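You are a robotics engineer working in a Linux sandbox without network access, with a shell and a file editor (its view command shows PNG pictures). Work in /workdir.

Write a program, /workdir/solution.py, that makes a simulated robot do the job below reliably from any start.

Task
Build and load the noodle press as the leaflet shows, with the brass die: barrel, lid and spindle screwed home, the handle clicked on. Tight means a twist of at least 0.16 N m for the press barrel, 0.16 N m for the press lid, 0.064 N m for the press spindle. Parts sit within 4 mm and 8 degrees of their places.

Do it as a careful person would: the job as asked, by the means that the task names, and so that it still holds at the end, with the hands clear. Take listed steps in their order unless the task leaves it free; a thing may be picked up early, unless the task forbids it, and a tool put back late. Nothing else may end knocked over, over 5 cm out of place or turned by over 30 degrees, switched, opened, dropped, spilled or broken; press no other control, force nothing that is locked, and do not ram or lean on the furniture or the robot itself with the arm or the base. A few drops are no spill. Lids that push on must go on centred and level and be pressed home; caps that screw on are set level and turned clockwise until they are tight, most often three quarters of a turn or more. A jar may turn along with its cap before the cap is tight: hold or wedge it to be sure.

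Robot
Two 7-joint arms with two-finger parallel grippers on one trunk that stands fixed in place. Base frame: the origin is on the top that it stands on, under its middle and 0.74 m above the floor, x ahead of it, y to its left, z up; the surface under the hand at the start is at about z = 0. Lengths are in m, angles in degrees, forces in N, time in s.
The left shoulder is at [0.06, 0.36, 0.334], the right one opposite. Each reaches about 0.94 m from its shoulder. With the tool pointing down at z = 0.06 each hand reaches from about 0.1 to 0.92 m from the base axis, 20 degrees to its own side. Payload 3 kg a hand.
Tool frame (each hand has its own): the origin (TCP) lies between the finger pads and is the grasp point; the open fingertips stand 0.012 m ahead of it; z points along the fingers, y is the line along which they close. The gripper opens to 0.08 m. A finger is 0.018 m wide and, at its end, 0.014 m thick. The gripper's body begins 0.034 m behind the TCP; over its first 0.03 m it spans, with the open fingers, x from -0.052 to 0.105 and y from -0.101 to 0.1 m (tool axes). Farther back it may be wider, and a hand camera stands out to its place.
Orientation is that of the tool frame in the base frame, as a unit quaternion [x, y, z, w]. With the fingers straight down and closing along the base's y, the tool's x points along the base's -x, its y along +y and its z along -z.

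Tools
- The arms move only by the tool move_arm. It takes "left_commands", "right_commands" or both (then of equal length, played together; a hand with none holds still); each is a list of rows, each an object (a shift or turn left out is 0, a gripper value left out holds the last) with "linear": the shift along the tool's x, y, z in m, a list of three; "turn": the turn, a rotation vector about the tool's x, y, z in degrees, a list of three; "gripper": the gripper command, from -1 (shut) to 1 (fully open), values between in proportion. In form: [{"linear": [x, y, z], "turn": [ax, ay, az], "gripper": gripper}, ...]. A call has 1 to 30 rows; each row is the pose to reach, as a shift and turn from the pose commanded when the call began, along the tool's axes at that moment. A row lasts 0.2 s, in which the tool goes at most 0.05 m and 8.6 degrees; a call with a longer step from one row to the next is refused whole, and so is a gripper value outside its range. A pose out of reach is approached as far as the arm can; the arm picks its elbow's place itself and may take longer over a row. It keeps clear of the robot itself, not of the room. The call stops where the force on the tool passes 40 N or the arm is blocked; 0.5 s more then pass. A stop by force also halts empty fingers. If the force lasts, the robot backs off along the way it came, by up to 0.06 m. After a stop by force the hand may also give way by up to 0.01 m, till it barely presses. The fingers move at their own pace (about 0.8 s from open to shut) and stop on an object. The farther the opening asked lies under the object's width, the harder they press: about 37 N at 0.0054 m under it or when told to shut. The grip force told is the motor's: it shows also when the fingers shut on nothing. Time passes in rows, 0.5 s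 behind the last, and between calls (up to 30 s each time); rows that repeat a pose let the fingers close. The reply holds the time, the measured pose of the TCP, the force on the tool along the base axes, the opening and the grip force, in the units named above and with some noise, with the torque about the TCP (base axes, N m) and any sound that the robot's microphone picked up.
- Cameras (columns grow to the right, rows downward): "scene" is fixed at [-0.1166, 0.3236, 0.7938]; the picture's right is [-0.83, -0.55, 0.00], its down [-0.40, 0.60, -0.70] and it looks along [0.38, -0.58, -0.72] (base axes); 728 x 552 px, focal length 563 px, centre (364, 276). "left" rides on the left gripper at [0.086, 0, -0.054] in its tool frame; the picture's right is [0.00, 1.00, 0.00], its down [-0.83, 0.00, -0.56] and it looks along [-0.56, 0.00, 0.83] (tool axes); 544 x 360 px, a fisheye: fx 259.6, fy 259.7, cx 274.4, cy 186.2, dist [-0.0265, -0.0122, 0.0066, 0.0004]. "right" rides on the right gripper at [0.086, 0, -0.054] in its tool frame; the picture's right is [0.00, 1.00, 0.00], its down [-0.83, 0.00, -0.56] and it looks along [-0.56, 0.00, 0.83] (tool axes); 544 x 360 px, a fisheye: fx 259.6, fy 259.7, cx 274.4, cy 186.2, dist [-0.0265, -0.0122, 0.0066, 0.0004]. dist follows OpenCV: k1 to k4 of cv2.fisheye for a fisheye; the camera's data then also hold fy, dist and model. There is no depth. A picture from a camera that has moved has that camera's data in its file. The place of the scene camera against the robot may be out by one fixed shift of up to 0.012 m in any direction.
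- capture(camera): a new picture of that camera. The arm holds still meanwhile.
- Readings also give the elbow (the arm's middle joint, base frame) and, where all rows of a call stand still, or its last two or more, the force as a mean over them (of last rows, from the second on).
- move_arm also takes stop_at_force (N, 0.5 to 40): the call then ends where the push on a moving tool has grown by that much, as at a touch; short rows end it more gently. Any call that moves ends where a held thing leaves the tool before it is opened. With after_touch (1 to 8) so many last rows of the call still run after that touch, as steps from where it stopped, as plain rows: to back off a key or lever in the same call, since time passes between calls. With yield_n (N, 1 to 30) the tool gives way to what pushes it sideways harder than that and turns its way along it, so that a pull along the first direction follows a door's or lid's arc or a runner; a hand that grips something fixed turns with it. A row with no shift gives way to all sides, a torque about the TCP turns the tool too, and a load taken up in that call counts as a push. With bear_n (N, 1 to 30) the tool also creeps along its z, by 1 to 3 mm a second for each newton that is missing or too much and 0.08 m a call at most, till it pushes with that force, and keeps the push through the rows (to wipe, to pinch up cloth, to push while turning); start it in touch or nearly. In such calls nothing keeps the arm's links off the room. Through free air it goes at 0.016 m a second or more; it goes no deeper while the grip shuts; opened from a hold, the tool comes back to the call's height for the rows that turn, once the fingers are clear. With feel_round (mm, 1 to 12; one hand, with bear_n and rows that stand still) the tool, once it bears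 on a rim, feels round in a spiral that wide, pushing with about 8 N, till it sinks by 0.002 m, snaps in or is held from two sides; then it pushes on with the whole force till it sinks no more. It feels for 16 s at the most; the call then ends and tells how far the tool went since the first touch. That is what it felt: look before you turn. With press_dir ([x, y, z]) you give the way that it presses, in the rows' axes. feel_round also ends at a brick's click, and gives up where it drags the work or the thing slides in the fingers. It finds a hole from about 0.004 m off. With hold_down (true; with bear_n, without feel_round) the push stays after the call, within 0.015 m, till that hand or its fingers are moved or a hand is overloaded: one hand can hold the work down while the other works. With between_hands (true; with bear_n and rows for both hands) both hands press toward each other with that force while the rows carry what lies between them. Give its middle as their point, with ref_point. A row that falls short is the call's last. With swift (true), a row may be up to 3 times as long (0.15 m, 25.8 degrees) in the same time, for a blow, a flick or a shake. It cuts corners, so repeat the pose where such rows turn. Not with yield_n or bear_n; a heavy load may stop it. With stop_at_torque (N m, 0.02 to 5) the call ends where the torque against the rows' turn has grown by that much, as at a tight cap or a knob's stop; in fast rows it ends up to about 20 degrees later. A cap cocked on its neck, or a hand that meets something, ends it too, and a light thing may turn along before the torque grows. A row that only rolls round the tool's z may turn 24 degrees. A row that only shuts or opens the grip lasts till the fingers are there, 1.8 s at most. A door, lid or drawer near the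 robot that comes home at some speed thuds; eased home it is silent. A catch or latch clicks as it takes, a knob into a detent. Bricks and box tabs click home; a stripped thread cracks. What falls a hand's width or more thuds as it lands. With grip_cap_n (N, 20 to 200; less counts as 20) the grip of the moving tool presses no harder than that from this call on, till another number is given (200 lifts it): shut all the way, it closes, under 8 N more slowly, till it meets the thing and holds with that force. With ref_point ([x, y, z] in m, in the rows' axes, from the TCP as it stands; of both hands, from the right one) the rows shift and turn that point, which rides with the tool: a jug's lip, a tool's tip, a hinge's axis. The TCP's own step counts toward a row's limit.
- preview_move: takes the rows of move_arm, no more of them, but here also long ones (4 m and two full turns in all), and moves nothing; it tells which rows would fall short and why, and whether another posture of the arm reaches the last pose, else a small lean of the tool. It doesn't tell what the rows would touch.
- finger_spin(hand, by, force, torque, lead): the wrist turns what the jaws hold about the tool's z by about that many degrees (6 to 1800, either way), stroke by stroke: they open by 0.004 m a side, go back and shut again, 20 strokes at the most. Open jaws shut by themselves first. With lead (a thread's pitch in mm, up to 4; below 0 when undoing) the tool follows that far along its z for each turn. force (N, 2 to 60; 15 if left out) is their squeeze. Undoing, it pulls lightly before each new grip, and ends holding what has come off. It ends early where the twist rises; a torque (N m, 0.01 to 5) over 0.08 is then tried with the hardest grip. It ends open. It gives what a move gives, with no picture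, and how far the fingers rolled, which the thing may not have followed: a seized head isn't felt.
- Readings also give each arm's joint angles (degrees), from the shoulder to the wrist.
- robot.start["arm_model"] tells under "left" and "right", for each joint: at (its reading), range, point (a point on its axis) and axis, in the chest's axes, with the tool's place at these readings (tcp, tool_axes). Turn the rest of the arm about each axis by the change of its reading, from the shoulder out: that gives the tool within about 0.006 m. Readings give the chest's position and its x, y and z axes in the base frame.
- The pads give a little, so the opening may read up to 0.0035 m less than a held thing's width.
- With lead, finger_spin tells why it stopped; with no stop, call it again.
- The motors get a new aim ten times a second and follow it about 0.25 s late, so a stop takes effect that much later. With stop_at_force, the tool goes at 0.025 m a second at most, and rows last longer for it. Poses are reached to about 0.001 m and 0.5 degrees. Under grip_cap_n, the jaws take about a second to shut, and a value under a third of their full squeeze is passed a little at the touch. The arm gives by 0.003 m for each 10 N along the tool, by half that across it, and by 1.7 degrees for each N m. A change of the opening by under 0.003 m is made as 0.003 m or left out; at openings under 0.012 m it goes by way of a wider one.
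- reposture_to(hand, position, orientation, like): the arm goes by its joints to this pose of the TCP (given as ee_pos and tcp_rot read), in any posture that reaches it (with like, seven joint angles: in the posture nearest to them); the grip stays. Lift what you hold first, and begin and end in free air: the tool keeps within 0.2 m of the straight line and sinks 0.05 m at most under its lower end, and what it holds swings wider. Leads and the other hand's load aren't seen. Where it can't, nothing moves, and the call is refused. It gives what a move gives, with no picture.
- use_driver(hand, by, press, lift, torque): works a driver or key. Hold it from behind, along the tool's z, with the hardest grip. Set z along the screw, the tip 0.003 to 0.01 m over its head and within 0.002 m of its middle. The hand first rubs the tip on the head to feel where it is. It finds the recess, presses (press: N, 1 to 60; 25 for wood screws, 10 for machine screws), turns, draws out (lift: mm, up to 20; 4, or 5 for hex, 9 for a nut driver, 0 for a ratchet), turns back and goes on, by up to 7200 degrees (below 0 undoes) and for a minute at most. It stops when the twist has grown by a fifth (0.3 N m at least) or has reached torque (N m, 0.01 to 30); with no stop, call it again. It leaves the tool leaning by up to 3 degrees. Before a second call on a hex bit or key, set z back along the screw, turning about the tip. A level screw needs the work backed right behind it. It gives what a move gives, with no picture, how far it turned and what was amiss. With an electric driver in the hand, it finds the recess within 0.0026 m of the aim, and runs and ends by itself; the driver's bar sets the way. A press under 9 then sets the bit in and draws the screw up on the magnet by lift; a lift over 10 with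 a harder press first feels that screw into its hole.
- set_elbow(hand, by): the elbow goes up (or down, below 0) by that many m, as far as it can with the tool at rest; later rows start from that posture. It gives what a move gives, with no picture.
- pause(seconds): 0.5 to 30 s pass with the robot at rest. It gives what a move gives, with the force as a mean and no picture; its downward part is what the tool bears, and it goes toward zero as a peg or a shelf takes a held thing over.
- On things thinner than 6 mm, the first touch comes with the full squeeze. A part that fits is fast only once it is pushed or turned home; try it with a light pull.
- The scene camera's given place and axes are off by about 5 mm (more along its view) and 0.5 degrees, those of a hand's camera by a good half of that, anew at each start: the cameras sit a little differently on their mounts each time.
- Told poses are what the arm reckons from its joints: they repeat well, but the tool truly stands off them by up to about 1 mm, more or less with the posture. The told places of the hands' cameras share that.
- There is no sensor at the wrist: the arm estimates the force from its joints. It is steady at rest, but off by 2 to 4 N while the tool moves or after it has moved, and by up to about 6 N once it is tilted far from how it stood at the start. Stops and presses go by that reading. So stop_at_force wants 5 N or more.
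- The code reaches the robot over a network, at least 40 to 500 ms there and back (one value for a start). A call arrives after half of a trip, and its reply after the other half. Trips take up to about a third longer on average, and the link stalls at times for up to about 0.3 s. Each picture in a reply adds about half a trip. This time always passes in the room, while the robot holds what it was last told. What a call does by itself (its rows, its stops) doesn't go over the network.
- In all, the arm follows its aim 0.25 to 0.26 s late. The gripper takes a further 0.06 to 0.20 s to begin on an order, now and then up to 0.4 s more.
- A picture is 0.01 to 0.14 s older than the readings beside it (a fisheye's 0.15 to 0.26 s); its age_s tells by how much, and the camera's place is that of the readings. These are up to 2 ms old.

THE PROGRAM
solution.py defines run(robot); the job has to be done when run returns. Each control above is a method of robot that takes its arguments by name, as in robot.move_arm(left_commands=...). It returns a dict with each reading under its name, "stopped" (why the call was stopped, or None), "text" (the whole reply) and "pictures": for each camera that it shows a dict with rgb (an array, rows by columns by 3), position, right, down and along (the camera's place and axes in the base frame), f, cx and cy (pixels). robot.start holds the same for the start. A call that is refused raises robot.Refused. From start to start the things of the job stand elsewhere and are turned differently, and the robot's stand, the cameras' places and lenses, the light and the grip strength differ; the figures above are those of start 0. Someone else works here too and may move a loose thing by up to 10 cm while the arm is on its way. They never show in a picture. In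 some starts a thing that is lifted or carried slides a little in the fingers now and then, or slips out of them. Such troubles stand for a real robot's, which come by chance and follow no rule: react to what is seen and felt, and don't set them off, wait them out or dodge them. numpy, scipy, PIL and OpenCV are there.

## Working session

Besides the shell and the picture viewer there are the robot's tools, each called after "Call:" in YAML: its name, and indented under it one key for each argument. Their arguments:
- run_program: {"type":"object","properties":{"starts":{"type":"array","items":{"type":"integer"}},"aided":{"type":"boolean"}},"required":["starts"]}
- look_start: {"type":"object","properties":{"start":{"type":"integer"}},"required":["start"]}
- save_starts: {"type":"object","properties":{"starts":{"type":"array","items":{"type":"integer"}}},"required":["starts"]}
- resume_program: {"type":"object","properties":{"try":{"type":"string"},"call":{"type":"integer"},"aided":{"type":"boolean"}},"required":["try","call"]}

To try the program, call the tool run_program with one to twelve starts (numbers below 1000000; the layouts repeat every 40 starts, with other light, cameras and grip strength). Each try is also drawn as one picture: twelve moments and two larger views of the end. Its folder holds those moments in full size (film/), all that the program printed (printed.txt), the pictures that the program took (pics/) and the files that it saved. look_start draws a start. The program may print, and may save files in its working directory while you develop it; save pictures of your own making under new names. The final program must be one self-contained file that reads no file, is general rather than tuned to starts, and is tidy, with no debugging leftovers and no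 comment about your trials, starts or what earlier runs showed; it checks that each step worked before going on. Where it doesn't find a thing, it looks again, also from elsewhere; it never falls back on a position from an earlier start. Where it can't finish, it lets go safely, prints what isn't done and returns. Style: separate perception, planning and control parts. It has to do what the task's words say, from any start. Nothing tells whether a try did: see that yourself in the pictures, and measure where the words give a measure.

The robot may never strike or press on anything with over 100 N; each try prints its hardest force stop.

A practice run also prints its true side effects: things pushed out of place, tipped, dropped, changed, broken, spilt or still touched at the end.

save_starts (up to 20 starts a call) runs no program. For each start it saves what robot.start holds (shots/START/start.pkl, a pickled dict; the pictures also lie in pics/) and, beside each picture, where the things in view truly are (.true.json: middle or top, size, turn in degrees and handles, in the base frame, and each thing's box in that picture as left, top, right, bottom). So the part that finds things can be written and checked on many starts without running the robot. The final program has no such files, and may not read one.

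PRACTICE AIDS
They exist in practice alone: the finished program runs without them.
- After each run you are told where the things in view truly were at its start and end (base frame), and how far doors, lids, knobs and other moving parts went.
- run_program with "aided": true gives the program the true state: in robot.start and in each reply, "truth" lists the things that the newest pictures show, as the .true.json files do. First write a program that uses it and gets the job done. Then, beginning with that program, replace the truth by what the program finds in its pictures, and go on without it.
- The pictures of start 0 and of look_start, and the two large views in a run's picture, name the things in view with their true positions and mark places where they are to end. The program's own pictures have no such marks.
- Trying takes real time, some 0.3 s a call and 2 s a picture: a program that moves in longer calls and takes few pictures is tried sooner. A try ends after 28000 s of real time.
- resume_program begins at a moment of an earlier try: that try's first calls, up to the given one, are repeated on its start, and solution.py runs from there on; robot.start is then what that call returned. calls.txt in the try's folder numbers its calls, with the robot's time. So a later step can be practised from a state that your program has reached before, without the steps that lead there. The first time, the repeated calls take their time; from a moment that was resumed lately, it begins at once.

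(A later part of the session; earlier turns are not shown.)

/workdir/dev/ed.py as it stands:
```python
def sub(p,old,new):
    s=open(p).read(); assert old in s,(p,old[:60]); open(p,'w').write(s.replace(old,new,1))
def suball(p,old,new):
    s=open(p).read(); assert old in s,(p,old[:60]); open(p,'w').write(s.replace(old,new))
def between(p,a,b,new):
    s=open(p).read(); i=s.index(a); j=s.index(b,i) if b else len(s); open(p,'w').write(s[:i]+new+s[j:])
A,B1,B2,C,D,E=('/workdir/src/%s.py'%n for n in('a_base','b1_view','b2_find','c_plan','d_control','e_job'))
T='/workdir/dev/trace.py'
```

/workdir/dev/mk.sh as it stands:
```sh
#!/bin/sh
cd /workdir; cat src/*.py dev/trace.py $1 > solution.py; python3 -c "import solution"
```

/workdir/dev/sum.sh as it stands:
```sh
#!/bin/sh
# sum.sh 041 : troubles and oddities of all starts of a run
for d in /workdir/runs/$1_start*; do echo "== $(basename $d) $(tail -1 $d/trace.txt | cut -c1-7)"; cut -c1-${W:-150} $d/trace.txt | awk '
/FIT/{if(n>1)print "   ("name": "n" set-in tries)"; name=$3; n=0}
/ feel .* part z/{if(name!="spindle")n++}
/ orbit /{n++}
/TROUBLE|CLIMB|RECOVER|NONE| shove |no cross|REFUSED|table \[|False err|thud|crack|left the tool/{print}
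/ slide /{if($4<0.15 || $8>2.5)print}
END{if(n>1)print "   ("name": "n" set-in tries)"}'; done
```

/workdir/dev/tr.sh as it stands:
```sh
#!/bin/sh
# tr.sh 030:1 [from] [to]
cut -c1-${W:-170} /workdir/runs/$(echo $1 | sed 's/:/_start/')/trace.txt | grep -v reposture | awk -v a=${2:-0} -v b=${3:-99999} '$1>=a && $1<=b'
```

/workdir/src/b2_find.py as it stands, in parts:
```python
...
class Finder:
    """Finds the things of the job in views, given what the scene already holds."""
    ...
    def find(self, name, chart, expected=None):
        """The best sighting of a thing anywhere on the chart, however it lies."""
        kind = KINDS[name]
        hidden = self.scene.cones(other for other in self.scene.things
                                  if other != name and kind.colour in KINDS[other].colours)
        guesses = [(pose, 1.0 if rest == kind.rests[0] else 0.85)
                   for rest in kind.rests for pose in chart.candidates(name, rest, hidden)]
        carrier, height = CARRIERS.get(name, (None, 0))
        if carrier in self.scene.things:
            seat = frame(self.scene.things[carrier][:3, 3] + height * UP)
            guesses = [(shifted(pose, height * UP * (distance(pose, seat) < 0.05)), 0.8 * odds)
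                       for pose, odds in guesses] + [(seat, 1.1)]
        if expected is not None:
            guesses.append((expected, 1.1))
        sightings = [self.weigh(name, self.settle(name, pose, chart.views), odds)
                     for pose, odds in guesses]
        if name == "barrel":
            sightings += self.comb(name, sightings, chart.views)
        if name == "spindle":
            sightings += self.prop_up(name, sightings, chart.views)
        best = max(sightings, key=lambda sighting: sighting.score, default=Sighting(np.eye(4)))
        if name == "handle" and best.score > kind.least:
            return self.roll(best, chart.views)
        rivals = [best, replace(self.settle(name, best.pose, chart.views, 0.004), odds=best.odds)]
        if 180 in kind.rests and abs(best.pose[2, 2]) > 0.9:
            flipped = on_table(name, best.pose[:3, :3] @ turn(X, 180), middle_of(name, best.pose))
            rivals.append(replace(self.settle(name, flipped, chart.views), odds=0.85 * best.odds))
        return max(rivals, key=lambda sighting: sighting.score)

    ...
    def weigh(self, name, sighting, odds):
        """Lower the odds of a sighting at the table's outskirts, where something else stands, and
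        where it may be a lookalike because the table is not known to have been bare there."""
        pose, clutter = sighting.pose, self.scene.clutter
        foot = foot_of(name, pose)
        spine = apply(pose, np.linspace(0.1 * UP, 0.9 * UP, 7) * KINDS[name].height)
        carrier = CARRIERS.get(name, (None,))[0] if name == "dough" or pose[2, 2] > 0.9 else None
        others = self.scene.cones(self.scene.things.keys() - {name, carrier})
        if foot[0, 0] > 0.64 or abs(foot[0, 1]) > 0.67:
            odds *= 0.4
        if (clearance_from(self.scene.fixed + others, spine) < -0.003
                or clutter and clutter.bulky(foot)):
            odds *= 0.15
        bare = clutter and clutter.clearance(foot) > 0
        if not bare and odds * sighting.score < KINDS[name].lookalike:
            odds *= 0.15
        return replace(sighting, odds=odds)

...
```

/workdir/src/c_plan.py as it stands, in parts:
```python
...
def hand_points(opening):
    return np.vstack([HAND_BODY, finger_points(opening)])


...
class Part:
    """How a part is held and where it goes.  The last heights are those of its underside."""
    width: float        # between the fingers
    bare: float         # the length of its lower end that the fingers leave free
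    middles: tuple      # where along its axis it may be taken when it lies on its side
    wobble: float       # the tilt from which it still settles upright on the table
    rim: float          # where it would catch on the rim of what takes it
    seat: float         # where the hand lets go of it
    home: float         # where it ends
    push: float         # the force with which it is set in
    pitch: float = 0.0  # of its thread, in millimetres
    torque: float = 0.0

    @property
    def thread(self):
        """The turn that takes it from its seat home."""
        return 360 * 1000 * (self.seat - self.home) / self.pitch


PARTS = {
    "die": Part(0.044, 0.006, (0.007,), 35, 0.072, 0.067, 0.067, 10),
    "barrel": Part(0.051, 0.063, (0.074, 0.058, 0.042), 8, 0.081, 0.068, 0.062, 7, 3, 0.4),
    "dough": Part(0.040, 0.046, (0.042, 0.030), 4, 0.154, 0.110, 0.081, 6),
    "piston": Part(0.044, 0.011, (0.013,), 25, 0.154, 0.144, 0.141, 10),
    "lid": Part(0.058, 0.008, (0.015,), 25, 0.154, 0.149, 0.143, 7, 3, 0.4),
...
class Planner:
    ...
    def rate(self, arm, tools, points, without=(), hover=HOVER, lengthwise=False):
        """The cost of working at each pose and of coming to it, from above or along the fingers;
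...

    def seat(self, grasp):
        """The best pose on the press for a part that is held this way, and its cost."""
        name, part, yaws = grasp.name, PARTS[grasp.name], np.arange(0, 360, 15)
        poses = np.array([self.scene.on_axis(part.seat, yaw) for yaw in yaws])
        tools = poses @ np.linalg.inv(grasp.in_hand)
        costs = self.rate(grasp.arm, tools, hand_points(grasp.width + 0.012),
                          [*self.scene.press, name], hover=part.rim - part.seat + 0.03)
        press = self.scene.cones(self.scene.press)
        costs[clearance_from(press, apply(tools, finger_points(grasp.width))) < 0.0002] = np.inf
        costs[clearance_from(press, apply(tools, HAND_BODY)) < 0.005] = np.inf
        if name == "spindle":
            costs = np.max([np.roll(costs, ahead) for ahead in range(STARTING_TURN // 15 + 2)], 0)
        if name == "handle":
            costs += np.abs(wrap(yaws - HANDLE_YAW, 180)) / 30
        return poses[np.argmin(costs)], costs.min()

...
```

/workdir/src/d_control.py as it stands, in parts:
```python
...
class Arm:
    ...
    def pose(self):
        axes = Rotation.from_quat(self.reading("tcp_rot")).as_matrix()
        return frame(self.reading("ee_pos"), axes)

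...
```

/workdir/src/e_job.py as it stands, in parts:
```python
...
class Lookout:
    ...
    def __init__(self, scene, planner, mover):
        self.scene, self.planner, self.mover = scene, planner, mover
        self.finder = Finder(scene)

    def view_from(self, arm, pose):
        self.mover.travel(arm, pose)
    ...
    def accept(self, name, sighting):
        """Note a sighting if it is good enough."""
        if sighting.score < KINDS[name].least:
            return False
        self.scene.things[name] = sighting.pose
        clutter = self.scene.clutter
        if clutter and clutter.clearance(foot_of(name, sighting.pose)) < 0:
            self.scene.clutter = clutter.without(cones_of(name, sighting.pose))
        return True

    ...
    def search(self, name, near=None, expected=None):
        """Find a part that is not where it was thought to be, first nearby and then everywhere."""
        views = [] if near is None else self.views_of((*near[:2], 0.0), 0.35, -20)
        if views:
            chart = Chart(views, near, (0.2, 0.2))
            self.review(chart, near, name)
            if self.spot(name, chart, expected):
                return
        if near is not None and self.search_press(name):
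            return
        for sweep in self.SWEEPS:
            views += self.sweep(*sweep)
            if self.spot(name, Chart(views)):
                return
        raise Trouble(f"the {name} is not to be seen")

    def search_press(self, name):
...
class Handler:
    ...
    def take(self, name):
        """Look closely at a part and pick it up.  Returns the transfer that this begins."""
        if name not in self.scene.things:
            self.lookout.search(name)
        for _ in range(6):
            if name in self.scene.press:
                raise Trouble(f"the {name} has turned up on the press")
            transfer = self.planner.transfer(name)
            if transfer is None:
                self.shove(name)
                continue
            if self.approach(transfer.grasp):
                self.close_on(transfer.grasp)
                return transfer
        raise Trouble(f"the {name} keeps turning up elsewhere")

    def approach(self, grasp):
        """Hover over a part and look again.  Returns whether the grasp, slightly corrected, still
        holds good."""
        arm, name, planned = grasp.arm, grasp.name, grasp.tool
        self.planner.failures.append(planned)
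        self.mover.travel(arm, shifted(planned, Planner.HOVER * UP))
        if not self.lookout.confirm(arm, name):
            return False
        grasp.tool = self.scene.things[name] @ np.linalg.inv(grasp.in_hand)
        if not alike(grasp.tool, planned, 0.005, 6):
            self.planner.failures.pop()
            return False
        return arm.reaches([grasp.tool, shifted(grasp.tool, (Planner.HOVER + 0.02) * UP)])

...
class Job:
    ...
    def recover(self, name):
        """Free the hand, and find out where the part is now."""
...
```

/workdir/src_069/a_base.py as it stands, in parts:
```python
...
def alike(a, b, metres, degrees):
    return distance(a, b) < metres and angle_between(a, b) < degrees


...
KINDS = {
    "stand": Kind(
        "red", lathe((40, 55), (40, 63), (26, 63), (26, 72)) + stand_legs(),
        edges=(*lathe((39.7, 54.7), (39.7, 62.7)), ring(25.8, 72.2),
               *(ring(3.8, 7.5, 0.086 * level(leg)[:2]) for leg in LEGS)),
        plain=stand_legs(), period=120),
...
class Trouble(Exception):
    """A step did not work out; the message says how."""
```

View /workdir/v/a.png

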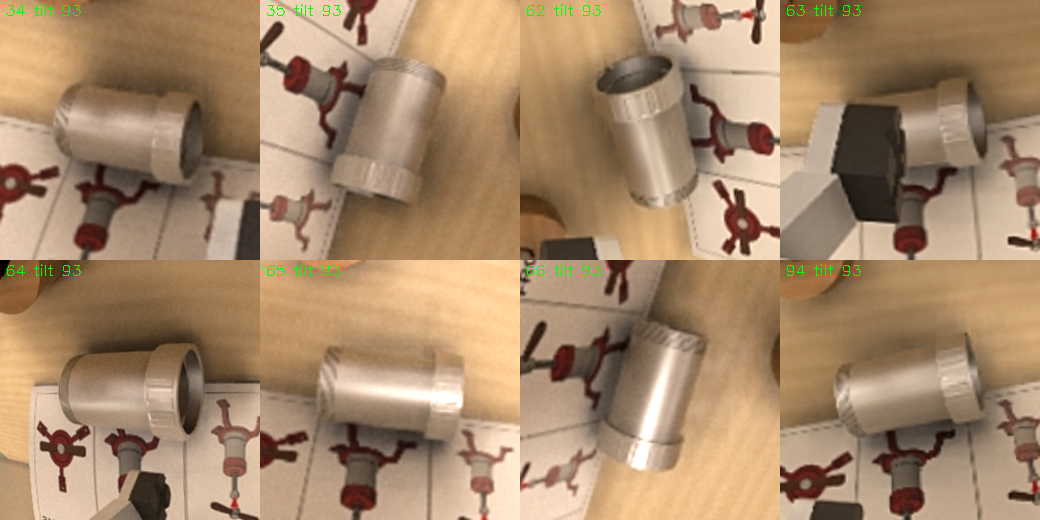

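```bash
cd /workdir && cat > /tmp/e2.py <<'EOF'
exec(open('/workdir/dev/ed.py').read())
sub(A,'''    @property
    def colours(self):''','''    @property
    def faintest(self):
        """The lowest score at which it counts as seen once it has proved hard to see."""
        return 0.4 * self.least

    @property
    def colours(self):''')
sub(B2,'''if name == "handle" and best.score > kind.least:''','''if name == "handle" and best.score > kind.faintest:''')
sub(B2,'''        if not bare and odds * sighting.score < KINDS[name].lookalike:
            odds *= 0.15
''','''        if not bare and odds * sighting.score < KINDS[name].lookalike:
            odds *= 0.05
''')
sub(C,'''    def seat(self, grasp):''','''    def allows(self, grasp, planned):
        """Whether a grasp is still fit now that it has been corrected from its planned pose."""
        if not alike(grasp.tool, planned, 0.015, 12):
            return False
        cost = self.rate(grasp.arm, grasp.tool[None], hand_points(grasp.opening), (grasp.name,))[0]
        return np.isfinite(cost) or alike(grasp.tool, planned, 0.005, 6)

    def seat(self, grasp):''')
sub(E,'''        if not alike(grasp.tool, planned, 0.005, 6):''','''        if not self.planner.allows(grasp, planned):''')
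sub(E,'''        self.finder = Finder(scene)
''','''        self.finder = Finder(scene)
        self.elusive = set()   # the parts that have proved hard to see
''')
sub(E,'''        if sighting.score < KINDS[name].least:
''','''        if sighting.score < (KINDS[name].faintest if name in self.elusive else KINDS[name].least):
''')
sub(E,'''        raise Trouble(f"the {name} is not to be seen")
''','''        self.elusive.add(name)
        raise Trouble(f"the {name} is not to be seen")
''')
sub(E,'''        raise Trouble(f"the {name} keeps turning up elsewhere")''','''        self.lookout.elusive.add(name)
        raise Trouble(f"the {name} keeps turning up elsewhere")''')
EOF
python3 /tmp/e2.py && awk 'length>100{print FILENAME":"FNR":"$0}' src/*.py; dev/mk.sh; cat dev/x_resume.py; cat dev/resume.json; grep -n "" runs/070_start95/calls.txt | sed -n 125,160p | cut -c1-120
```

```text
# dev only: go on from a logged state (dev/resume.json: run, index, name)
def _restore(robot):
    import json,sys,os
    cfg=json.load(open('/workdir/dev/resume.json')); r='/workdir/runs/'+cfg['run'].replace(':','_start'); k=int(r.split('start')[1])
    st=pickle.load(open('/workdir/shots/%d/start.pkl'%(k%20),'rb')) if 'arm_model' not in robot.start else robot.start
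    robot.start.setdefault('arm_model',st['arm_model']); robot.start.setdefault('chest position',st['chest position'])
    J=_J['job']=Job(robot); L=pickle.load(open(r+'/log.pkl','rb')); e=L[cfg['index']]
    def view(x):
        a=next(a for a in J.arms if a.name==x['arm']); p=dict(x['pic'],rgb=cv2.imdecode(x['png'],1)); return View(p,a.eye,x['tool'],x['gap'])
    for a in J.arms:
        x=[x for x in L[:cfg['index']+1] if x['arm']==a.name][-1]; a.eye.wood=x['wood']
        a.parked=bool(np.abs(a.joints-a.PARKED).max()<12)
    n=next(j for j,x in enumerate(L) if not x['tag'].startswith('sweep'))
    J.scene.things=dict(L[n]['things']); J.scene.clutter=Clutter(Chart([view(x) for x in L[:n]]),J.scene.fixed+J.scene.guards+J.scene.cones(KINDS))
    for a in J.arms: a.eye.mount=[x for x in L if x['arm']==a.name and not x['tag'].startswith(('sweep','calib'))or x is L[-1]][0]['mount']
    J.scene.things={k:v.copy() for k,v in e['things'].items()}; J.scene.press=list(e['mounted'])
    if 'at' in cfg: J.scene.things[cfg['name']][:2,3]=cfg['at']
    return J,cfg
def _body(J,cfg):
    names=list(PARTS); J.recover(cfg['name'])
    for n in names[names.index(cfg['name']):]: J.fit(n)
def run(robot):
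    J,cfg=_restore(robot); _J['name']=cfg['name']
    try:
        try: _body(J,cfg); print('done')
        except Trouble as t: print('Stopped',t)
        J.withdraw()
    finally:
        _t('END'); pickle.dump(_LOG,open('log.pkl','wb'))
{"run":"056:48","index":61,"name":"handle","count":6,"tilts":[150,170]}
125:125 247.6 s move_arm
126:126 249.5 s move_arm
127:127 249.8 s preview_move
128:128 251.3 s move_arm
129:129 252.6 s move_arm
130:130 259.2 s move_arm
131:131 263.0 s move_arm
132:132 264.2 s move_arm
133:133 265.9 s move_arm
134:134 267.2 s move_arm
135:135 267.4 s capture
136:136 276.5 s preview_move
137:137 281.1 s move_arm
138:138 282.4 s move_arm
139:139 282.6 s capture
140:140 285.2 s move_arm
141:141 288.9 s move_arm
142:142 293.3 s move_arm
143:143 298.4 s move_arm
144:144 300.5 s move_arm
145:145 300.8 s preview_move
146:146 304.7 s move_arm
147:147 304.9 s capture
148:148 305.3 s preview_move
149:149 310.6 s move_arm
150:150 310.9 s capture
151:151 316.9 s preview_move
152:152 323.3 s move_arm
153:153 326.9 s reposture_to
154:154 330.3 s reposture_to
155:155 330.6 s preview_move
156:156 335.3 s move_arm
157:157 336.2 s move_arm
158:158 336.5 s capture
159:159 339.0 s move_arm
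160:160 343.1 s move_arm
```

```bash
cd /workdir && awk '$2>398 && $2<412' runs/070_start95/calls.txt; python3 - <<'EOF'
exec(open('/workdir/dev/ed.py').read())
sub('/workdir/dev/x_resume.py',"    names=list(PARTS); J.recover(cfg['name'])\n","    names=list(PARTS)\n    try: J.recover(cfg['name'])\n    except Trouble: pass\n")
EOF
echo '{"run":"070:95","index":34,"name":"barrel"}' > dev/resume.json; dev/mk.sh dev/x_resume.py; ls shots | head -30 | tr '\n' ' '
```

```text
188 398.8 s move_arm
189 399.2 s preview_move
190 400.9 s move_arm
191 402.1 s pause
192 403.3 s pause
193 404.5 s pause
194 405.7 s pause
195 407.0 s pause
196 408.2 s pause
197 409.4 s pause
198 410.6 s pause
199 411.8 s pause
0 1 10 11 12 13 14 15 16 17 18 19 2 3 4 5 6 7 8 9 
```

Call:
resume_program:
  try: "070_start95"
  call: 193
  aided: true

```text
start 95: the program ran to its end; ended at 1585 s after 445 calls; force stops 1, the hardest at 40 N; side effects: none; picture: runs/071_start95/film.png
truly, at the start (base frame, m): brass vermicelli die middle [0.125, 0.023, 0.007], turned 148.0 degrees; rice dough roll middle [0.453, 0.453, 0.034], turned 83.0 degrees; press piston middle [0.146, 0.159, 0.012], turned 67.0 degrees; press barrel middle [0.347, 0.148, 0.027], turned 46.0 degrees; press lid middle [0.272, -0.209, 0.019], turned -61.0 degrees; press spindle middle [0.342, -0.002, 0.056], turned -94.0 degrees; press handle middle [0.377, -0.173, 0.012], turned 73.0 degrees; leaflet middle [0.566, 0.125, 0.133], turned -89.0 degrees; spindle block middle [0.342, -0.002, 0.015], turned 86.0 degrees; dough saucer middle [0.453, 0.453, 0.007], turned 83.0 degrees
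truly, at the end (base frame, m): press barrel middle [0.26, 0.19, 0.108], turned -53.0 degrees; press lid middle [0.26, 0.19, 0.162], turned 29.0 degrees; press spindle middle [0.26, 0.19, 0.217], turned 27.0 degrees; press handle middle [0.26, 0.19, 0.264], turned 90.0 degrees; brass flame ring middle [0.225, 0.94, 0.008], turned -90.0 degrees
Trying again, as the spindle slipped out of the fingers.
done
```

```bash
cd /workdir && W=170 dev/tr.sh 071:95 | grep -v -e reposture -e elbow | sed -n 1,60p
```

```text
 404.5 RECOVER barrel [0.385, 0.176, 0.204]
 417.9  see 1 block 0.65 True err [0.3, -1.4, 0.0] tilt 0/0
 417.9  see 1 spindle 0.47 True err [-0.6, -1.3, 0.0] tilt 0/0 yaw -3/-97.0
 417.9  see 1 barrel 0.10 False err [-0.8, 0.3, -0.3] tilt 93/93
 434.9  on_press 3 0.07/0.50 moved [-1.4, 2.3, 1.5] 3.5 deg err [-193.2, 140.7, 78.4] tilt 3/93 gap 0.0160 
 434.9  on_press 3 0.07/0.34 moved [0.1, 1.1, -9.4] 8.2 deg err [-196.0, 135.8, 107.9] tilt 8/93 gap 0.0160 
 482.6  see 11 barrel 0.09 False err [8.5, 1.9, -0.3] tilt 93/93
 538.1  see 19 barrel 0.10 False err [-1.0, -0.5, -0.3] tilt 93/93
 600.6  see 27 barrel 0.06 False err [-368.5, -55.9, 18.0] tilt 180/93
 600.6 TROUBLE the barrel is not to be seen
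 600.6 FIT barrel
 600.6  plan barrel right press lean 30->63 open 0.069 cost 3.5 cpu 0.4
 630.9  see 28 barrel 0.09 True err [0.8, -0.6, -0.3] tilt 93/93
 643.9  see 30 spindle 0.44 True err [-0.7, -1.8, 0.0] tilt 0/0 yaw -6/-97.0
 643.9  see 30 barrel 0.12 True err [-1.0, -0.5, -0.3] tilt 93/93
 643.9  plan barrel NONE
 643.9  shove barrel right push [441.2, 136.4, 37.9] [2.2, -34.9, 0.0] lean 20 swing 90 cpu 8.3
 664.4  see 31 barrel 0.07 True err [0.6, -1.9, -0.3] tilt 93/93
 689.5  see 33 spindle 0.49 True err [-1.1, -1.8, 0.0] tilt 0/0 yaw -13/-97.0
 689.5  see 33 barrel 0.13 True err [-0.4, -0.5, -0.3] tilt 93/93
 689.5  plan barrel NONE
 689.5  shove barrel right push [440.8, 114.3, 37.9] [2.2, -34.9, 0.0] lean 20 swing 90 cpu 6.6
 708.2  see 34 barrel 0.09 True err [1.3, -1.9, -0.3] tilt 93/93
 733.0  see 36 spindle 0.51 True err [-1.2, -1.4, -0.0] tilt 0/0 yaw -8/-97.0
 733.0  see 36 barrel 0.12 True err [-1.3, -1.1, -0.3] tilt 93/93
 733.0  plan barrel NONE
 733.0  shove barrel left push [442.7, 92.7, 37.9] [6.6, -99.8, 0.0] lean 20 swing -90 cpu 1.0
 762.6  see 37 barrel 0.24 True err [-2.7, -4.2, -0.3] tilt 93/93
 792.1  see 39 spindle 0.44 True err [-2.2, -3.2, 0.0] tilt 0/0 yaw -8/-97.0
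 792.1  see 39 handle 0.77 True err [-1.1, -1.5, -0.5] tilt 0/0 yaw 74/73.0
 792.1  see 39 barrel 0.18 True err [-1.2, -2.9, 0.7] tilt 93/93
 792.1  plan barrel NONE
 792.1  shove barrel right top [460.8, -84.9, 70.8] [12.6, -99.2, 0.0] lean 0 swing 90 cpu 5.6
 828.4  see 40 barrel 0.15 True err [-0.1, -1.6, 0.7] tilt 93/93
 842.0   feel True to 0.0588 at [461.2, -84.6, 65.7]  [0.7, 0.1, 3.9]
 847.1   wipe [473.8, -183.8, 58.8] [0.8, 0.7, 1.3]
 858.7  see 42 handle 0.74 True err [-0.9, -0.5, -0.5] tilt 0/0 yaw 74/73.0
 858.7  see 42 barrel 0.27 True err [-1.7, -1.3, 0.7] tilt 93/93
 858.7  plan barrel left press lean 15->78 open 0.069 cost 3.0 cpu 0.4
 888.7  see 43 barrel 0.21 True err [-1.9, -2.8, 0.7] tilt 93/93
 903.2  gripped 44 0.26/1.00 moved [0.3, -0.0, 0.1] 0.0 deg err [-0.7, -2.5, 0.7] tilt 93/93 gap 0.0499 
 914.8  slide 45 0.37 [0.4, 0.0, -0.1] 0.1 deg err [0.1, 0.3, 1.7] tilt 0/0 (before err [-0.1, 0.2, 2.1] tilt 0/0)
 921.6   feel True to 0.1364 at [259.4, 188.6, 148.4] part z 0.0740 [-1.9, -0.8, -5.3]
 947.6  leaning 46 0.54 0.9 deg err [-0.9, -0.7, -1.4] tilt 1/0
 981.3    finger_spin   310.0
 982.3   spin right False [260.5, 189.6, 140.0]
1009.9    finger_spin   310.0
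1010.9   spin right False [259.8, 189.8, 137.2]
1035.3    finger_spin the twist at the wrist rose to the torque asked for  90.0
1036.5   spin right True [260.5, 189.3, 136.4]
1039.8  on_press 47 0.50/1.00 moved [0.0, 0.0, 0.2] 0.0 deg err [-0.8, -1.4, -0.2] tilt 0/0 gap 0.0671 
1039.8 FIT dough
1039.8  plan dough left press lean 15->15 open 0.058 cost 1.9 cpu 0.7
1058.5  see 48 saucer 0.14 True err [-1.7, -2.3, -0.5] tilt 0/0
1058.5  see 48 dough 0.54 True err [-2.0, -2.2, 0.0] tilt 0/0
1075.6   soft 0.0371 1.1 True 0.0026
1082.9  slide 50 0.40 [-1.2, 0.0, 0.0] 1.0 deg err [-0.9, 0.2, 0.2] tilt 1/1 (before err [-1.4, 0.7, 0.6] tilt 0/1)
1096.1   feel False to 0.1701 at [258.9, 189.4, 171.1] part z 0.1114 [-1.6, 1.0, -1.0]
1099.1  loaded True
1099.1 FIT piston
```

```bash
cd /workdir && dev/mk.sh && W=130 dev/sum.sh 070 | grep -v -A400 "start95" | head -5; for s in 89 90 91 92 94 96 97 98 99 120; do echo -n "$s: "; grep -c orbit runs/070_start$s/trace.txt; done | tr '\n' ' '; grep -A3 "TROUBLE the fingers" runs/070_start91/trace.txt | cut -c1-150;  grep -B3 "TROUBLE the fingers" runs/070_start91/trace.txt | cut -c1-150
```

```text
== 070_start120  844.6 
== 070_start88 1303.2 
 239.2  see 26 barrel 0.13 False err [-2.8, -1.0, -2.3] tilt 93/89
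 327.9 TROUBLE the barrel keeps turning up elsewhere
 327.9 RECOVER barrel [0.309, -0.013, 0.088]
89: 1 90: 1 91: 1 92: 1 94: 1 96: 1 97: 1 98: 2 99: 1 120: 1  184.7 TROUBLE the fingers did not get hold of the die
 184.7 RECOVER die [0.325, -0.089, 0.018]
 199.8  see 20 spindle 0.50 True err [1.2, 0.3, 0.0] tilt 0/0 yaw -6/-92.0
 199.8  see 20 die 0.77 True err [0.9, -0.3, 0.0] tilt 0/0
 146.4  plan die right press lean 0->0 open 0.062 cost 1.8 cpu 0.5
 167.2  see 18 die 0.77 True err [0.7, 0.4, 0.0] tilt 0/0
 184.7   grip False 0.0 28.4 [324.6, -89.0, 18.2] [1.7, -0.6, 0.4]
 184.7 TROUBLE the fingers did not get hold of the die
```

Call:
run_program:
  starts: [121,122,123,124,125,126,127,128,129,130,131,132]
  aided: true

```text
start 121: the program ran to its end; ended at 971 s after 354 calls; force stops 0; side effects: none; picture: runs/072_start121/film.png
truly, at the start (base frame, m): brass vermicelli die middle [0.235, -0.04, 0.007], turned 38.0 degrees; rice dough roll middle [0.373, 0.428, 0.034], turned 103.0 degrees; press piston middle [0.448, -0.112, 0.012], turned -172.0 degrees; press barrel middle [0.345, 0.285, 0.027], turned -50.0 degrees; press lid middle [0.471, 0.045, 0.019], turned 99.0 degrees; press spindle middle [0.347, 0.014, 0.056], turned -95.0 degrees; press handle middle [0.265, -0.148, 0.012], turned 149.0 degrees; leaflet middle [0.641, 0.077, 0.133], turned -92.0 degrees; spindle block middle [0.347, 0.014, 0.015], turned 85.0 degrees; dough saucer middle [0.373, 0.428, 0.007], turned 103.0 degrees
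truly, at the end (base frame, m): press barrel middle [0.31, 0.14, 0.108], turned 0.0 degrees; press lid middle [0.31, 0.14, 0.162], turned 158.0 degrees; press spindle middle [0.31, 0.14, 0.217], turned -106.0 degrees; press handle middle [0.31, 0.14, 0.264], turned 90.0 degrees
Trying again, as the spindle is not all the way home.
The press is built and loaded.

start 122: the program ran to its end; ended at 1028 s after 365 calls; force stops 1, the hardest at 40 N; side effects: none; picture: runs/072_start122/film.png
truly, at the start (base frame, m): brass vermicelli die middle [0.143, 0.004, 0.007], turned 14.0 degrees; rice dough roll middle [0.385, 0.087, 0.034], turned 114.0 degrees; press piston middle [0.414, -0.145, 0.012], turned 98.0 degrees; press barrel middle [0.406, -0.041, 0.027], turned -6.0 degrees; press lid middle [0.229, -0.487, 0.019], turned -57.0 degrees; press spindle middle [0.273, -0.292, 0.056], turned -99.0 degrees; press handle middle [0.43, -0.586, 0.012], turned 145.0 degrees; leaflet middle [0.593, -0.138, 0.133], turned -96.0 degrees; spindle block middle [0.273, -0.292, 0.015], turned 81.0 degrees; dough saucer middle [0.385, 0.087, 0.007], turned 114.0 degrees
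truly, at the end (base frame, m): press barrel middle [0.26, -0.16, 0.108], turned 30.0 degrees; press lid middle [0.26, -0.16, 0.162], turned 33.0 degrees; press spindle middle [0.26, -0.16, 0.217], turned 0.0 degrees; press handle middle [0.26, -0.16, 0.264], turned -90.0 degrees
Trying again, as the fingers did not get hold of the dough.
The press is built and loaded.

start 123: the program ran to its end; ended at 927 s after 363 calls; force stops 0; side effects: none; picture: runs/072_start123/film.png
truly, at the start (base frame, m): brass vermicelli die middle [0.555, 0.203, 0.007], turned 120.0 degrees; rice dough roll middle [0.354, 0.221, 0.034], turned 100.0 degrees; press piston middle [0.391, -0.322, 0.012], turned 59.0 degrees; press barrel middle [0.196, -0.201, 0.027], turned 166.0 degrees; press lid middle [0.344, 0.032, 0.019], turned -91.0 degrees; press spindle middle [0.357, -0.193, 0.056], turned -87.0 degrees; press handle middle [0.228, -0.313, 0.012], turned -16.0 degrees; leaflet middle [0.593, -0.128, 0.133], turned -86.0 degrees; spindle block middle [0.357, -0.193, 0.015], turned 93.0 degrees; dough saucer middle [0.354, 0.221, 0.007], turned 100.0 degrees; steel ribbon die middle [0.26, 0.18, 0.007], turned -90.0 degrees
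truly, at the end (base frame, m): press barrel middle [0.31, -0.06, 0.108], turned 60.0 degrees; press lid middle [0.31, -0.06, 0.162], turned -78.0 degrees; press spindle middle [0.31, -0.06, 0.217], turned 21.0 degrees; press handle middle [0.31, -0.06, 0.264], turned 89.0 degrees
Trying again, as the spindle does not sit between the fingers as it should.
The press is built and loaded.

start 124: the program ran to its end; ended at 943 s after 399 calls; force stops 3, the hardest at 40 N; side effects: none; picture: runs/072_start124/film.png
truly, at the start (base frame, m): brass vermicelli die middle [0.483, 0.097, 0.007], turned 103.0 degrees; rice dough roll middle [0.374, 0.306, 0.034], turned 68.0 degrees; press piston middle [0.301, -0.27, 0.012], turned -105.0 degrees; press barrel middle [0.432, -0.093, 0.027], turned 10.0 degrees; press spindle middle [0.282, -0.142, 0.056], turned -105.0 degrees; press handle middle [0.385, -0.406, 0.012], turned -62.0 degrees; leaflet middle [0.646, -0.098, 0.133], turned -92.0 degrees
truly, at the end (base frame, m): press barrel middle [0.31, -0.01, 0.108], turned -45.0 degrees; press lid middle [0.31, -0.01, 0.162], turned 27.0 degrees; press spindle middle [0.31, -0.01, 0.217], turned -45.0 degrees; press handle middle [0.31, -0.01, 0.264], turned -91.0 degrees
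Trying again, as the fingers did not get hold of the die.
Trying again, as the barrel does not get tight.
Trying again, as the piston slipped out of the fingers.
The press is built and loaded.

start 125: the program ran to its end; ended at 761 s after 319 calls; force stops 0; side effects: none; picture: runs/072_start125/film.png
truly, at the start (base frame, m): brass vermicelli die middle [0.248, -0.26, 0.007], turned 35.0 degrees; rice dough roll middle [0.355, 0.221, 0.034], turned 95.0 degrees; press piston middle [0.479, -0.155, 0.012], turned 136.0 degrees; press barrel middle [0.476, 0.122, 0.027], turned -55.0 degrees; press lid middle [0.471, 0.005, 0.019], turned 79.0 degrees; press spindle middle [0.374, -0.265, 0.056], turned -126.0 degrees; press handle middle [0.465, -0.402, 0.012], turned 146.0 degrees; leaflet middle [0.648, -0.16, 0.133], turned -91.0 degrees; spindle block middle [0.374, -0.265, 0.015], turned 54.0 degrees
truly, at the end (base frame, m): press barrel middle [0.31, -0.11, 0.108], turned 30.0 degrees; press lid middle [0.31, -0.11, 0.162], turned 19.0 degrees; press spindle middle [0.31, -0.11, 0.217], turned -61.0 degrees; press handle middle [0.31, -0.11, 0.264], turned -90.0 degrees
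The press is built and loaded.

start 126: the program ran to its end; ended at 875 s after 324 calls; force stops 1, the hardest at 40 N; side effects: none; picture: runs/072_start126/film.png
truly, at the start (base frame, m): brass vermicelli die middle [0.4, -0.202, 0.007], turned 161.0 degrees; rice dough roll middle [0.364, 0.228, 0.034], turned 86.0 degrees; press piston middle [0.486, -0.2, 0.012], turned -8.0 degrees; press barrel middle [0.458, -0.044, 0.028], turned 22.0 degrees; press lid middle [0.321, -0.398, 0.019], turned -134.0 degrees; press spindle middle [0.404, -0.287, 0.056], turned -97.0 degrees; press handle middle [0.131, -0.142, 0.012], turned -165.0 degrees; leaflet middle [0.63, -0.138, 0.133], turned -90.0 degrees; steel ribbon die middle [0.26, 0.13, 0.007], turned -90.0 degrees; spindle block middle [0.404, -0.287, 0.015], turned 83.0 degrees; dough saucer middle [0.364, 0.228, 0.007], turned 86.0 degrees
truly, at the end (base frame, m): press barrel middle [0.31, -0.11, 0.108], turned -18.0 degrees; press lid middle [0.31, -0.11, 0.162], turned -46.0 degrees; press spindle middle [0.31, -0.11, 0.217], turned -1.0 degrees; press handle middle [0.31, -0.11, 0.264], turned 90.0 degrees
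The press is built and loaded.

start 127: the program ran to its end; ended at 947 s after 392 calls; force stops 1, the hardest at 40 N; side effects: none; picture: runs/072_start127/film.png
truly, at the start (base frame, m): brass vermicelli die middle [0.386, 0.185, 0.007], turned 150.0 degrees; rice dough roll middle [0.433, 0.319, 0.034], turned 101.0 degrees; press piston middle [0.46, -0.082, 0.012], turned 78.0 degrees; press barrel middle [0.421, 0.085, 0.027], turned -123.0 degrees; press lid middle [0.182, 0.016, 0.019], turned -143.0 degrees; press spindle middle [0.364, -0.039, 0.056], turned -94.0 degrees; press handle middle [0.246, -0.138, 0.012], turned -47.0 degrees; leaflet middle [0.653, 0.162, 0.133], turned -88.0 degrees; dough saucer middle [0.433, 0.319, 0.007], turned 101.0 degrees; spindle block middle [0.364, -0.039, 0.015], turned 86.0 degrees; steel ribbon die middle [0.26, 0.38, 0.007], turned -90.0 degrees; gas knob middle [0.475, 0.63, 0.014], turned -135.0 degrees
truly, at the end (base frame, m): press barrel middle [0.31, 0.14, 0.108], turned 31.0 degrees; press lid middle [0.31, 0.14, 0.162], turned 157.0 degrees; press spindle middle [0.31, 0.14, 0.217], turned -15.0 degrees; press handle middle [0.31, 0.14, 0.264], turned -91.0 degrees
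Trying again, as the barrel slipped out of the fingers.
The press is built and loaded.

start 128: the program ran to its end; ended at 873 s after 356 calls; force stops 0; side effects: none; picture: runs/072_start128/film.png
truly, at the start (base frame, m): brass vermicelli die middle [0.313, -0.268, 0.007], turned -30.0 degrees; rice dough roll middle [0.454, 0.144, 0.034], turned 81.0 degrees; press piston middle [0.453, -0.429, 0.012], turned 105.0 degrees; press barrel middle [0.296, -0.036, 0.03], turned 56.0 degrees; press lid middle [0.222, -0.165, 0.019], turned -20.0 degrees; press spindle middle [0.467, -0.249, 0.056], turned -51.0 degrees; press handle middle [0.199, -0.569, 0.012], turned 32.0 degrees; leaflet middle [0.651, -0.276, 0.133], turned -95.0 degrees; spindle block middle [0.467, -0.249, 0.015], turned 129.0 degrees; dough saucer middle [0.454, 0.144, 0.007], turned 81.0 degrees
truly, at the end (base frame, m): press barrel middle [0.31, -0.16, 0.108], turned -77.0 degrees; press lid middle [0.31, -0.16, 0.162], turned -81.0 degrees; press spindle middle [0.31, -0.16, 0.217], turned -147.0 degrees; press handle middle [0.31, -0.16, 0.264], turned 90.0 degrees
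Trying again, as the die slipped out of the fingers.
The press is built and loaded.

start 129: the program ran to its end; ended at 830 s after 316 calls; force stops 0; side effects: none; picture: runs/072_start129/film.png
truly, at the start (base frame, m): brass vermicelli die middle [0.129, 0.139, 0.007], turned 121.0 degrees; rice dough roll middle [0.363, 0.414, 0.034], turned 71.0 degrees; press piston middle [0.127, -0.156, 0.012], turned -6.0 degrees; press barrel middle [0.467, 0.039, 0.027], turned 120.0 degrees; press lid middle [0.471, 0.217, 0.019], turned 144.0 degrees; press spindle middle [0.351, -0.064, 0.056], turned -108.0 degrees; press handle middle [0.149, -0.008, 0.012], turned -10.0 degrees; dough saucer middle [0.363, 0.414, 0.007], turned 71.0 degrees; leaflet middle [0.651, 0.12, 0.133], turned -84.0 degrees; steel ribbon die middle [0.26, 0.38, 0.007], turned -90.0 degrees; spindle block middle [0.351, -0.064, 0.015], turned 72.0 degrees; gas knob middle [0.475, 0.63, 0.014], turned -135.0 degrees; inner cap middle [0.39, 0.635, 0.007], turned -90.0 degrees
truly, at the end (base frame, m): press piston middle [0.31, 0.14, 0.153], turned 159.0 degrees; press barrel middle [0.31, 0.14, 0.108], turned -45.0 degrees; press lid middle [0.31, 0.14, 0.162], turned -111.0 degrees; press spindle middle [0.31, 0.14, 0.217], turned -53.0 degrees; press handle middle [0.31, 0.14, 0.264], turned -90.0 degrees
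The press is built and loaded.

start 130: the program ran to its end; ended at 854 s after 335 calls; force stops 0; side effects: none; picture: runs/072_start130/film.png
truly, at the start (base frame, m): brass vermicelli die middle [0.473, 0.425, 0.007], turned -100.0 degrees; rice dough roll middle [0.355, 0.369, 0.034], turned 88.0 degrees; press piston middle [0.307, -0.204, 0.012], turned -96.0 degrees; press barrel middle [0.184, 0.151, 0.027], turned -120.0 degrees; press lid middle [0.483, 0.071, 0.019], turned 75.0 degrees; press spindle middle [0.425, -0.042, 0.056], turned -115.0 degrees; press handle middle [0.197, -0.206, 0.012], turned -120.0 degrees; leaflet middle [0.652, 0.169, 0.133], turned -84.0 degrees; dough saucer middle [0.355, 0.369, 0.007], turned 88.0 degrees; gas knob middle [0.475, 0.63, 0.014], turned -135.0 degrees; spindle block middle [0.425, -0.042, 0.015], turned 65.0 degrees; inner cap middle [0.39, 0.635, 0.007], turned -90.0 degrees; steel ribbon die middle [0.26, 0.38, 0.007], turned -90.0 degrees; gas knob middle [0.475, 0.705, 0.014], turned -55.0 degrees
truly, at the end (base frame, m): press barrel middle [0.31, 0.14, 0.108], turned 30.0 degrees; press lid middle [0.31, 0.14, 0.162], turned 163.0 degrees; press spindle middle [0.31, 0.14, 0.217], turned -15.0 degrees; press handle middle [0.31, 0.14, 0.264], turned -91.0 degrees
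The press is built and loaded.

start 131: the program ran to its end; ended at 921 s after 329 calls; force stops 0; side effects: none; picture: runs/072_start131/film.png
truly, at the start (base frame, m): brass vermicelli die middle [0.324, -0.09, 0.007], turned 17.0 degrees; rice dough roll middle [0.294, 0.38, 0.034], turned 98.0 degrees; press piston middle [0.175, 0.058, 0.012], turned -28.0 degrees; press barrel middle [0.36, 0.194, 0.027], turned -33.0 degrees; press lid middle [0.125, -0.077, 0.019], turned 109.0 degrees; press spindle middle [0.426, -0.134, 0.056], turned -92.0 degrees; press handle middle [0.116, -0.2, 0.012], turned -162.0 degrees; leaflet middle [0.606, 0.031, 0.133], turned -86.0 degrees; spindle block middle [0.426, -0.134, 0.015], turned 88.0 degrees
truly, at the end (base frame, m): press barrel middle [0.31, 0.04, 0.108], turned -117.0 degrees; press lid middle [0.31, 0.04, 0.162], turned -163.0 degrees; press spindle middle [0.31, 0.04, 0.217], turned -44.0 degrees; press handle middle [0.31, 0.04, 0.264], turned -90.0 degrees
The press is built and loaded.

start 132: the program ran to its end; ended at 1034 s after 459 calls; force stops 0; side effects: none; picture: runs/072_start132/film.png
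truly, at the start (base frame, m): brass vermicelli die middle [0.111, 0.122, 0.007], turned -94.0 degrees; rice dough roll middle [0.278, 0.477, 0.034], turned 82.0 degrees; press piston middle [0.119, -0.113, 0.012], turned -5.0 degrees; press barrel middle [0.382, 0.227, 0.027], turned -20.0 degrees; press lid middle [0.332, -0.003, 0.019], turned -162.0 degrees; press spindle middle [0.228, -0.061, 0.056], turned -55.0 degrees; press handle middle [0.347, -0.157, 0.012], turned -96.0 degrees; leaflet middle [0.551, 0.188, 0.133], turned -90.0 degrees
truly, at the end (base frame, m): press barrel middle [0.21, 0.14, 0.108], turned 30.0 degrees; press lid middle [0.21, 0.14, 0.162], turned -119.0 degrees; press spindle middle [0.21, 0.14, 0.217], turned 59.0 degrees; press handle middle [0.21, 0.14, 0.264], turned 90.0 degrees; brass flame ring middle [0.175, 0.89, 0.008], turned -90.0 degrees
Trying again, as the spindle slipped out of the fingers.
Trying again, as the handle slipped out of the fingers.
Trying again, as the handle slipped out of the fingers.
The press is built and loaded.
```

```bash
cd /workdir && W=190 dev/tr.sh 072:121 | grep -v -e reposture | sed -n '/FIT spindle/,/FIT handle/p'; echo; W=190 dev/tr.sh 072:124 | grep -v -e reposture | sed -n '/FIT die/,/FIT dough/p'; grep -H "40 N" runs/072*/trace.txt | cut -c1-120
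```

```text
 560.3 FIT spindle
 560.3  plan spindle right press lean 0->0 open 0.038 cost 1.5 cpu 0.2
 564.5  see 39 block 0.11 True err [0.4, 2.3, 0.0] tilt 0/0
 564.5  see 39 spindle 0.40 True err [0.0, 2.6, 0.0] tilt 0/0 yaw -6/-95.0
 575.0  gripped 40 0.37/1.00 moved [-0.6, 0.0, 0.0] 0.0 deg err [-1.7, 2.9, 0.0] tilt 0/0 yaw -6/-96.0 gap 0.0196 
 582.0  slide 41 0.54 [-3.1, 0.0, -0.9] 2.7 deg err [-4.2, -1.5, 1.1] tilt 3/0 yaw 75/-15.0 (before err [-3.5, -1.3, 0.2] tilt 0/0 yaw 75/-15.0)
 582.0  hanging 41 0.51/1.00 moved [3.0, -1.0, 0.0] 2.3 deg err [-3.3, -0.8, 1.1] tilt 1/0 yaw 75/-15.0 gap 0.0196 (before err [-4.2, -1.5, 1.1] tilt 3/0 yaw 75/-15.0)
 587.5   feel True to 0.2518 at [309.6, 141.5, 259.3] part z 0.1797 [-0.2, -0.1, 0.4]
 593.9   orbit [309.4, 139.2, 177.5] [-1.0, -3.0, 3.4]
 596.2   feel True to 0.2631 at [311.9, 142.3, 257.1] part z 0.1775 [-1.5, -0.5, -2.1]
 641.4    finger_spin   464.0
 642.2    elbow [41.0, 8.0, 23.0, 122.0, -4.0, 51.0, 66.0] -> [41.0, 8.0, 23.0, 122.0, -4.0, 51.0, 66.0]
 642.2   spin right False [310.2, 140.0, 253.9]
 678.5    finger_spin   464.0
 679.4    elbow [34.0, 8.0, 30.0, 123.0, -7.0, 50.0, -8.0] -> [34.0, 8.0, 30.0, 123.0, -7.0, 50.0, -8.0]
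 679.4   spin right False [309.5, 140.0, 247.9]
 693.6    finger_spin the twist at the wrist rose to the torque asked for  64.0
 694.5    elbow [41.0, 8.0, 23.0, 123.0, -5.0, 50.0, 88.0] -> [41.0, 8.0, 23.0, 123.0, -5.0, 50.0, 88.0]
 694.5   spin right True [309.4, 139.8, 247.2]
 697.3  on_press 42 0.19/0.76 moved [-0.0, 0.0, -1.1] 14.8 deg err [0.3, 1.5, 1.1] tilt 0/0 yaw 60/-106.0 gap 0.0362 
 773.5    finger_spin   -870.0
 774.4    elbow [22.0, 8.0, 42.0, 121.0, -6.0, 53.0, -187.0] -> [22.0, 8.0, 42.0, 121.0, -6.0, 53.0, -187.0]
 774.4   spin right False [309.8, 139.3, 268.1]
 776.6   feel False to 0.2621 at [309.5, 139.3, 262.3]  [-2.7, 2.2, 0.0]
 779.4 TROUBLE the spindle is not all the way home
 779.4 RECOVER spindle [0.309, 0.14, 0.312]
 797.4  on_press 44 0.43/0.82 moved [-0.2, -2.0, -10.1] 11.8 deg err [0.9, -0.4, 1.1] tilt 0/0 yaw 78/45.0 gap 0.0520 
 797.4  on_press 44 0.50/0.84 moved [-0.0, -2.1, 0.5] 16.1 deg err [0.8, -0.6, 3.5] tilt 0/0 yaw 74/45.0 gap 0.0520 
 836.6    finger_spin   464.0
 837.5    elbow [36.0, 8.0, 29.0, 122.0, -5.0, 51.0, 67.0] -> [36.0, 8.0, 29.0, 122.0, -5.0, 51.0, 67.0]
 837.5   spin right False [309.7, 139.7, 253.7]
 881.0    finger_spin the twist at the wrist rose to the torque asked for  418.0
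 881.9    elbow [25.0, 9.0, 39.0, 122.0, -7.0, 50.0, -84.0] -> [25.0, 9.0, 39.0, 122.0, -7.0, 50.0, -84.0]
 881.9   spin right True [309.7, 139.9, 248.7]
 884.4  on_press 45 0.34/0.80 moved [-0.0, -0.0, -1.7] 17.6 deg err [0.3, 1.5, 1.7] tilt 0/0 yaw 92/-106.0 gap 0.0354 
 884.4 FIT handle

 143.2 FIT die
 143.2  plan die left press lean 0->0 open 0.062 cost 1.5 cpu 0.5
 150.0  see 18 die 0.80 True err [0.5, -2.5, 0.0] tilt 0/0
 163.9   grip False 0.0 26.6 [484.1, 94.5, 18.3] [0.9, 1.1, 1.2]
 163.9 TROUBLE the fingers did not get hold of the die
 163.9 RECOVER die [0.484, 0.094, 0.018]
 177.4  see 20 die 0.78 True err [0.6, -2.4, 0.0] tilt 0/0
 177.4  plan die left press lean 0->0 open 0.062 cost 1.5 cpu 0.6
 183.3  see 21 die 0.79 True err [0.7, -2.9, 0.0] tilt 0/0
 192.8  gripped 22 0.71/1.00 moved [-0.9, -0.0, -0.0] 0.0 deg err [1.1, -3.7, 0.0] tilt 0/0 gap 0.0431 
 198.6  slide 23 0.66 [-0.1, 0.0, -0.0] 0.2 deg err [-0.8, -2.1, -0.2] tilt 0/1 (before err [-0.8, -2.0, -0.2] tilt 0/1)
 205.6   feel True to 0.0795 at [309.7, -11.7, 85.3] part z 0.0668 [-0.3, -0.7, 0.1]
 222.3   feel True to 0.0900 at [310.3, -11.4, 93.2]  [0.4, 0.3, 2.3]
 225.2  on_press 24 0.73/0.98 moved [0.0, 0.0, -1.1] 0.0 deg err [0.1, -1.4, 1.1] tilt 0/0 gap 0.0560 
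 225.2 FIT barrel
 225.2  plan barrel right press lean 30->63 open 0.069 cost 2.4 cpu 1.1
 244.1  see 25 barrel 0.39 True err [1.1, -0.6, 0.7] tilt 93/93
 256.7  gripped 26 0.29/1.00 moved [0.1, 0.0, 0.1] 0.0 deg err [1.0, 0.4, 0.7] tilt 93/93 gap 0.0500 
 267.2  slide 27 0.40 [-0.3, 0.0, 0.6] 0.6 deg err [0.5, -0.7, 0.7] tilt 1/0 (before err [0.7, -0.8, 0.6] tilt 0/0)
 273.4   feel True to 0.1356 at [310.7, -10.5, 143.4] part z 0.0698 [-1.2, -2.5, -3.0]
 282.1  leaning 28 0.52 0.1 deg err [0.1, -1.3, 1.6] tilt 0/0
 296.4    finger_spin the force on the tool passed its limit at 40 N (the readings are from after  21.0
 297.7    set_elbow stopped (right hand): the force on the tool passed its limit at 40 N (the r  
 297.7   spin right False [310.0, -8.9, 141.3]
 301.9    finger_spin the force on the tool passed its limit at 40 N (the readings are from after  31.0
 302.9    elbow [-14.0, 3.0, 68.0, 151.0, -5.0, 29.0, 12.0] -> [-14.0, 3.0, 68.0, 151.0, -5.0, 28.0, 12.0]
 302.9   spin right False [309.9, -9.9, 142.3]
 332.6    finger_spin   310.0
 333.5    elbow [1.0, 1.0, 54.0, 150.0, -2.0, 29.0, -40.0] -> [1.0, 1.0, 54.0, 150.0, -2.0, 29.0, -40.0]
 333.5   spin right False [310.4, -8.9, 145.2]
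 336.5 TROUBLE the barrel does not get tight
 336.5 RECOVER barrel [0.31, -0.009, 0.196]
 350.1  on_press 30 0.57/1.00 moved [0.6, -0.1, -2.5] 0.8 deg err [-0.1, -1.0, -0.6] tilt 1/0 gap 0.0800 
 350.1  on_press 30 0.53/1.00 moved [0.1, 0.2, 15.4] 0.3 deg err [0.0, -0.9, 0.6] tilt 0/0 gap 0.0800 
 353.8  leaning 31 0.53 1.1 deg err [-0.0, -0.4, -1.5] tilt 1/0
 381.6    finger_spin   310.0
 382.6    elbow [18.0, 2.0, 36.0, 151.0, -3.0, 27.0, 82.0] -> [18.0, 2.0, 36.0, 151.0, -3.0, 27.0, 82.0]
 382.6   spin right False [309.8, -9.7, 137.1]
 406.0    finger_spin the twist at the wrist rose to the torque asked for  37.0
 406.9    elbow [12.0, 3.0, 42.0, 151.0, -4.0, 27.0, -118.0] -> [12.0, 3.0, 42.0, 151.0, -4.0, 27.0, -118.0]
 406.9   spin right True [309.8, -9.7, 136.6]
 409.7  on_press 32 0.44/1.00 moved [-0.0, -0.0, 0.3] 0.0 deg err [0.1, -1.4, -0.3] tilt 0/0 gap 0.0678 
 409.7 FIT dough
runs/072_start122/trace.txt: 249.6    move_arm stopped in row 1 (left hand): the force on the tool passed its limit at 4
runs/072_start124/trace.txt: 296.4    finger_spin the force on the tool passed its limit at 40 N (the readings are from 
runs/072_start124/trace.txt: 297.7    set_elbow stopped (right hand): the force on the tool passed its limit at 40 N (th
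runs/072_start124/trace.txt: 301.9    finger_spin the force on the tool passed its limit at 40 N (the readings are from 
runs/072_start126/trace.txt: 219.5    move_arm stopped in row 1 (left hand): the force on the tool passed its limit at 4
```

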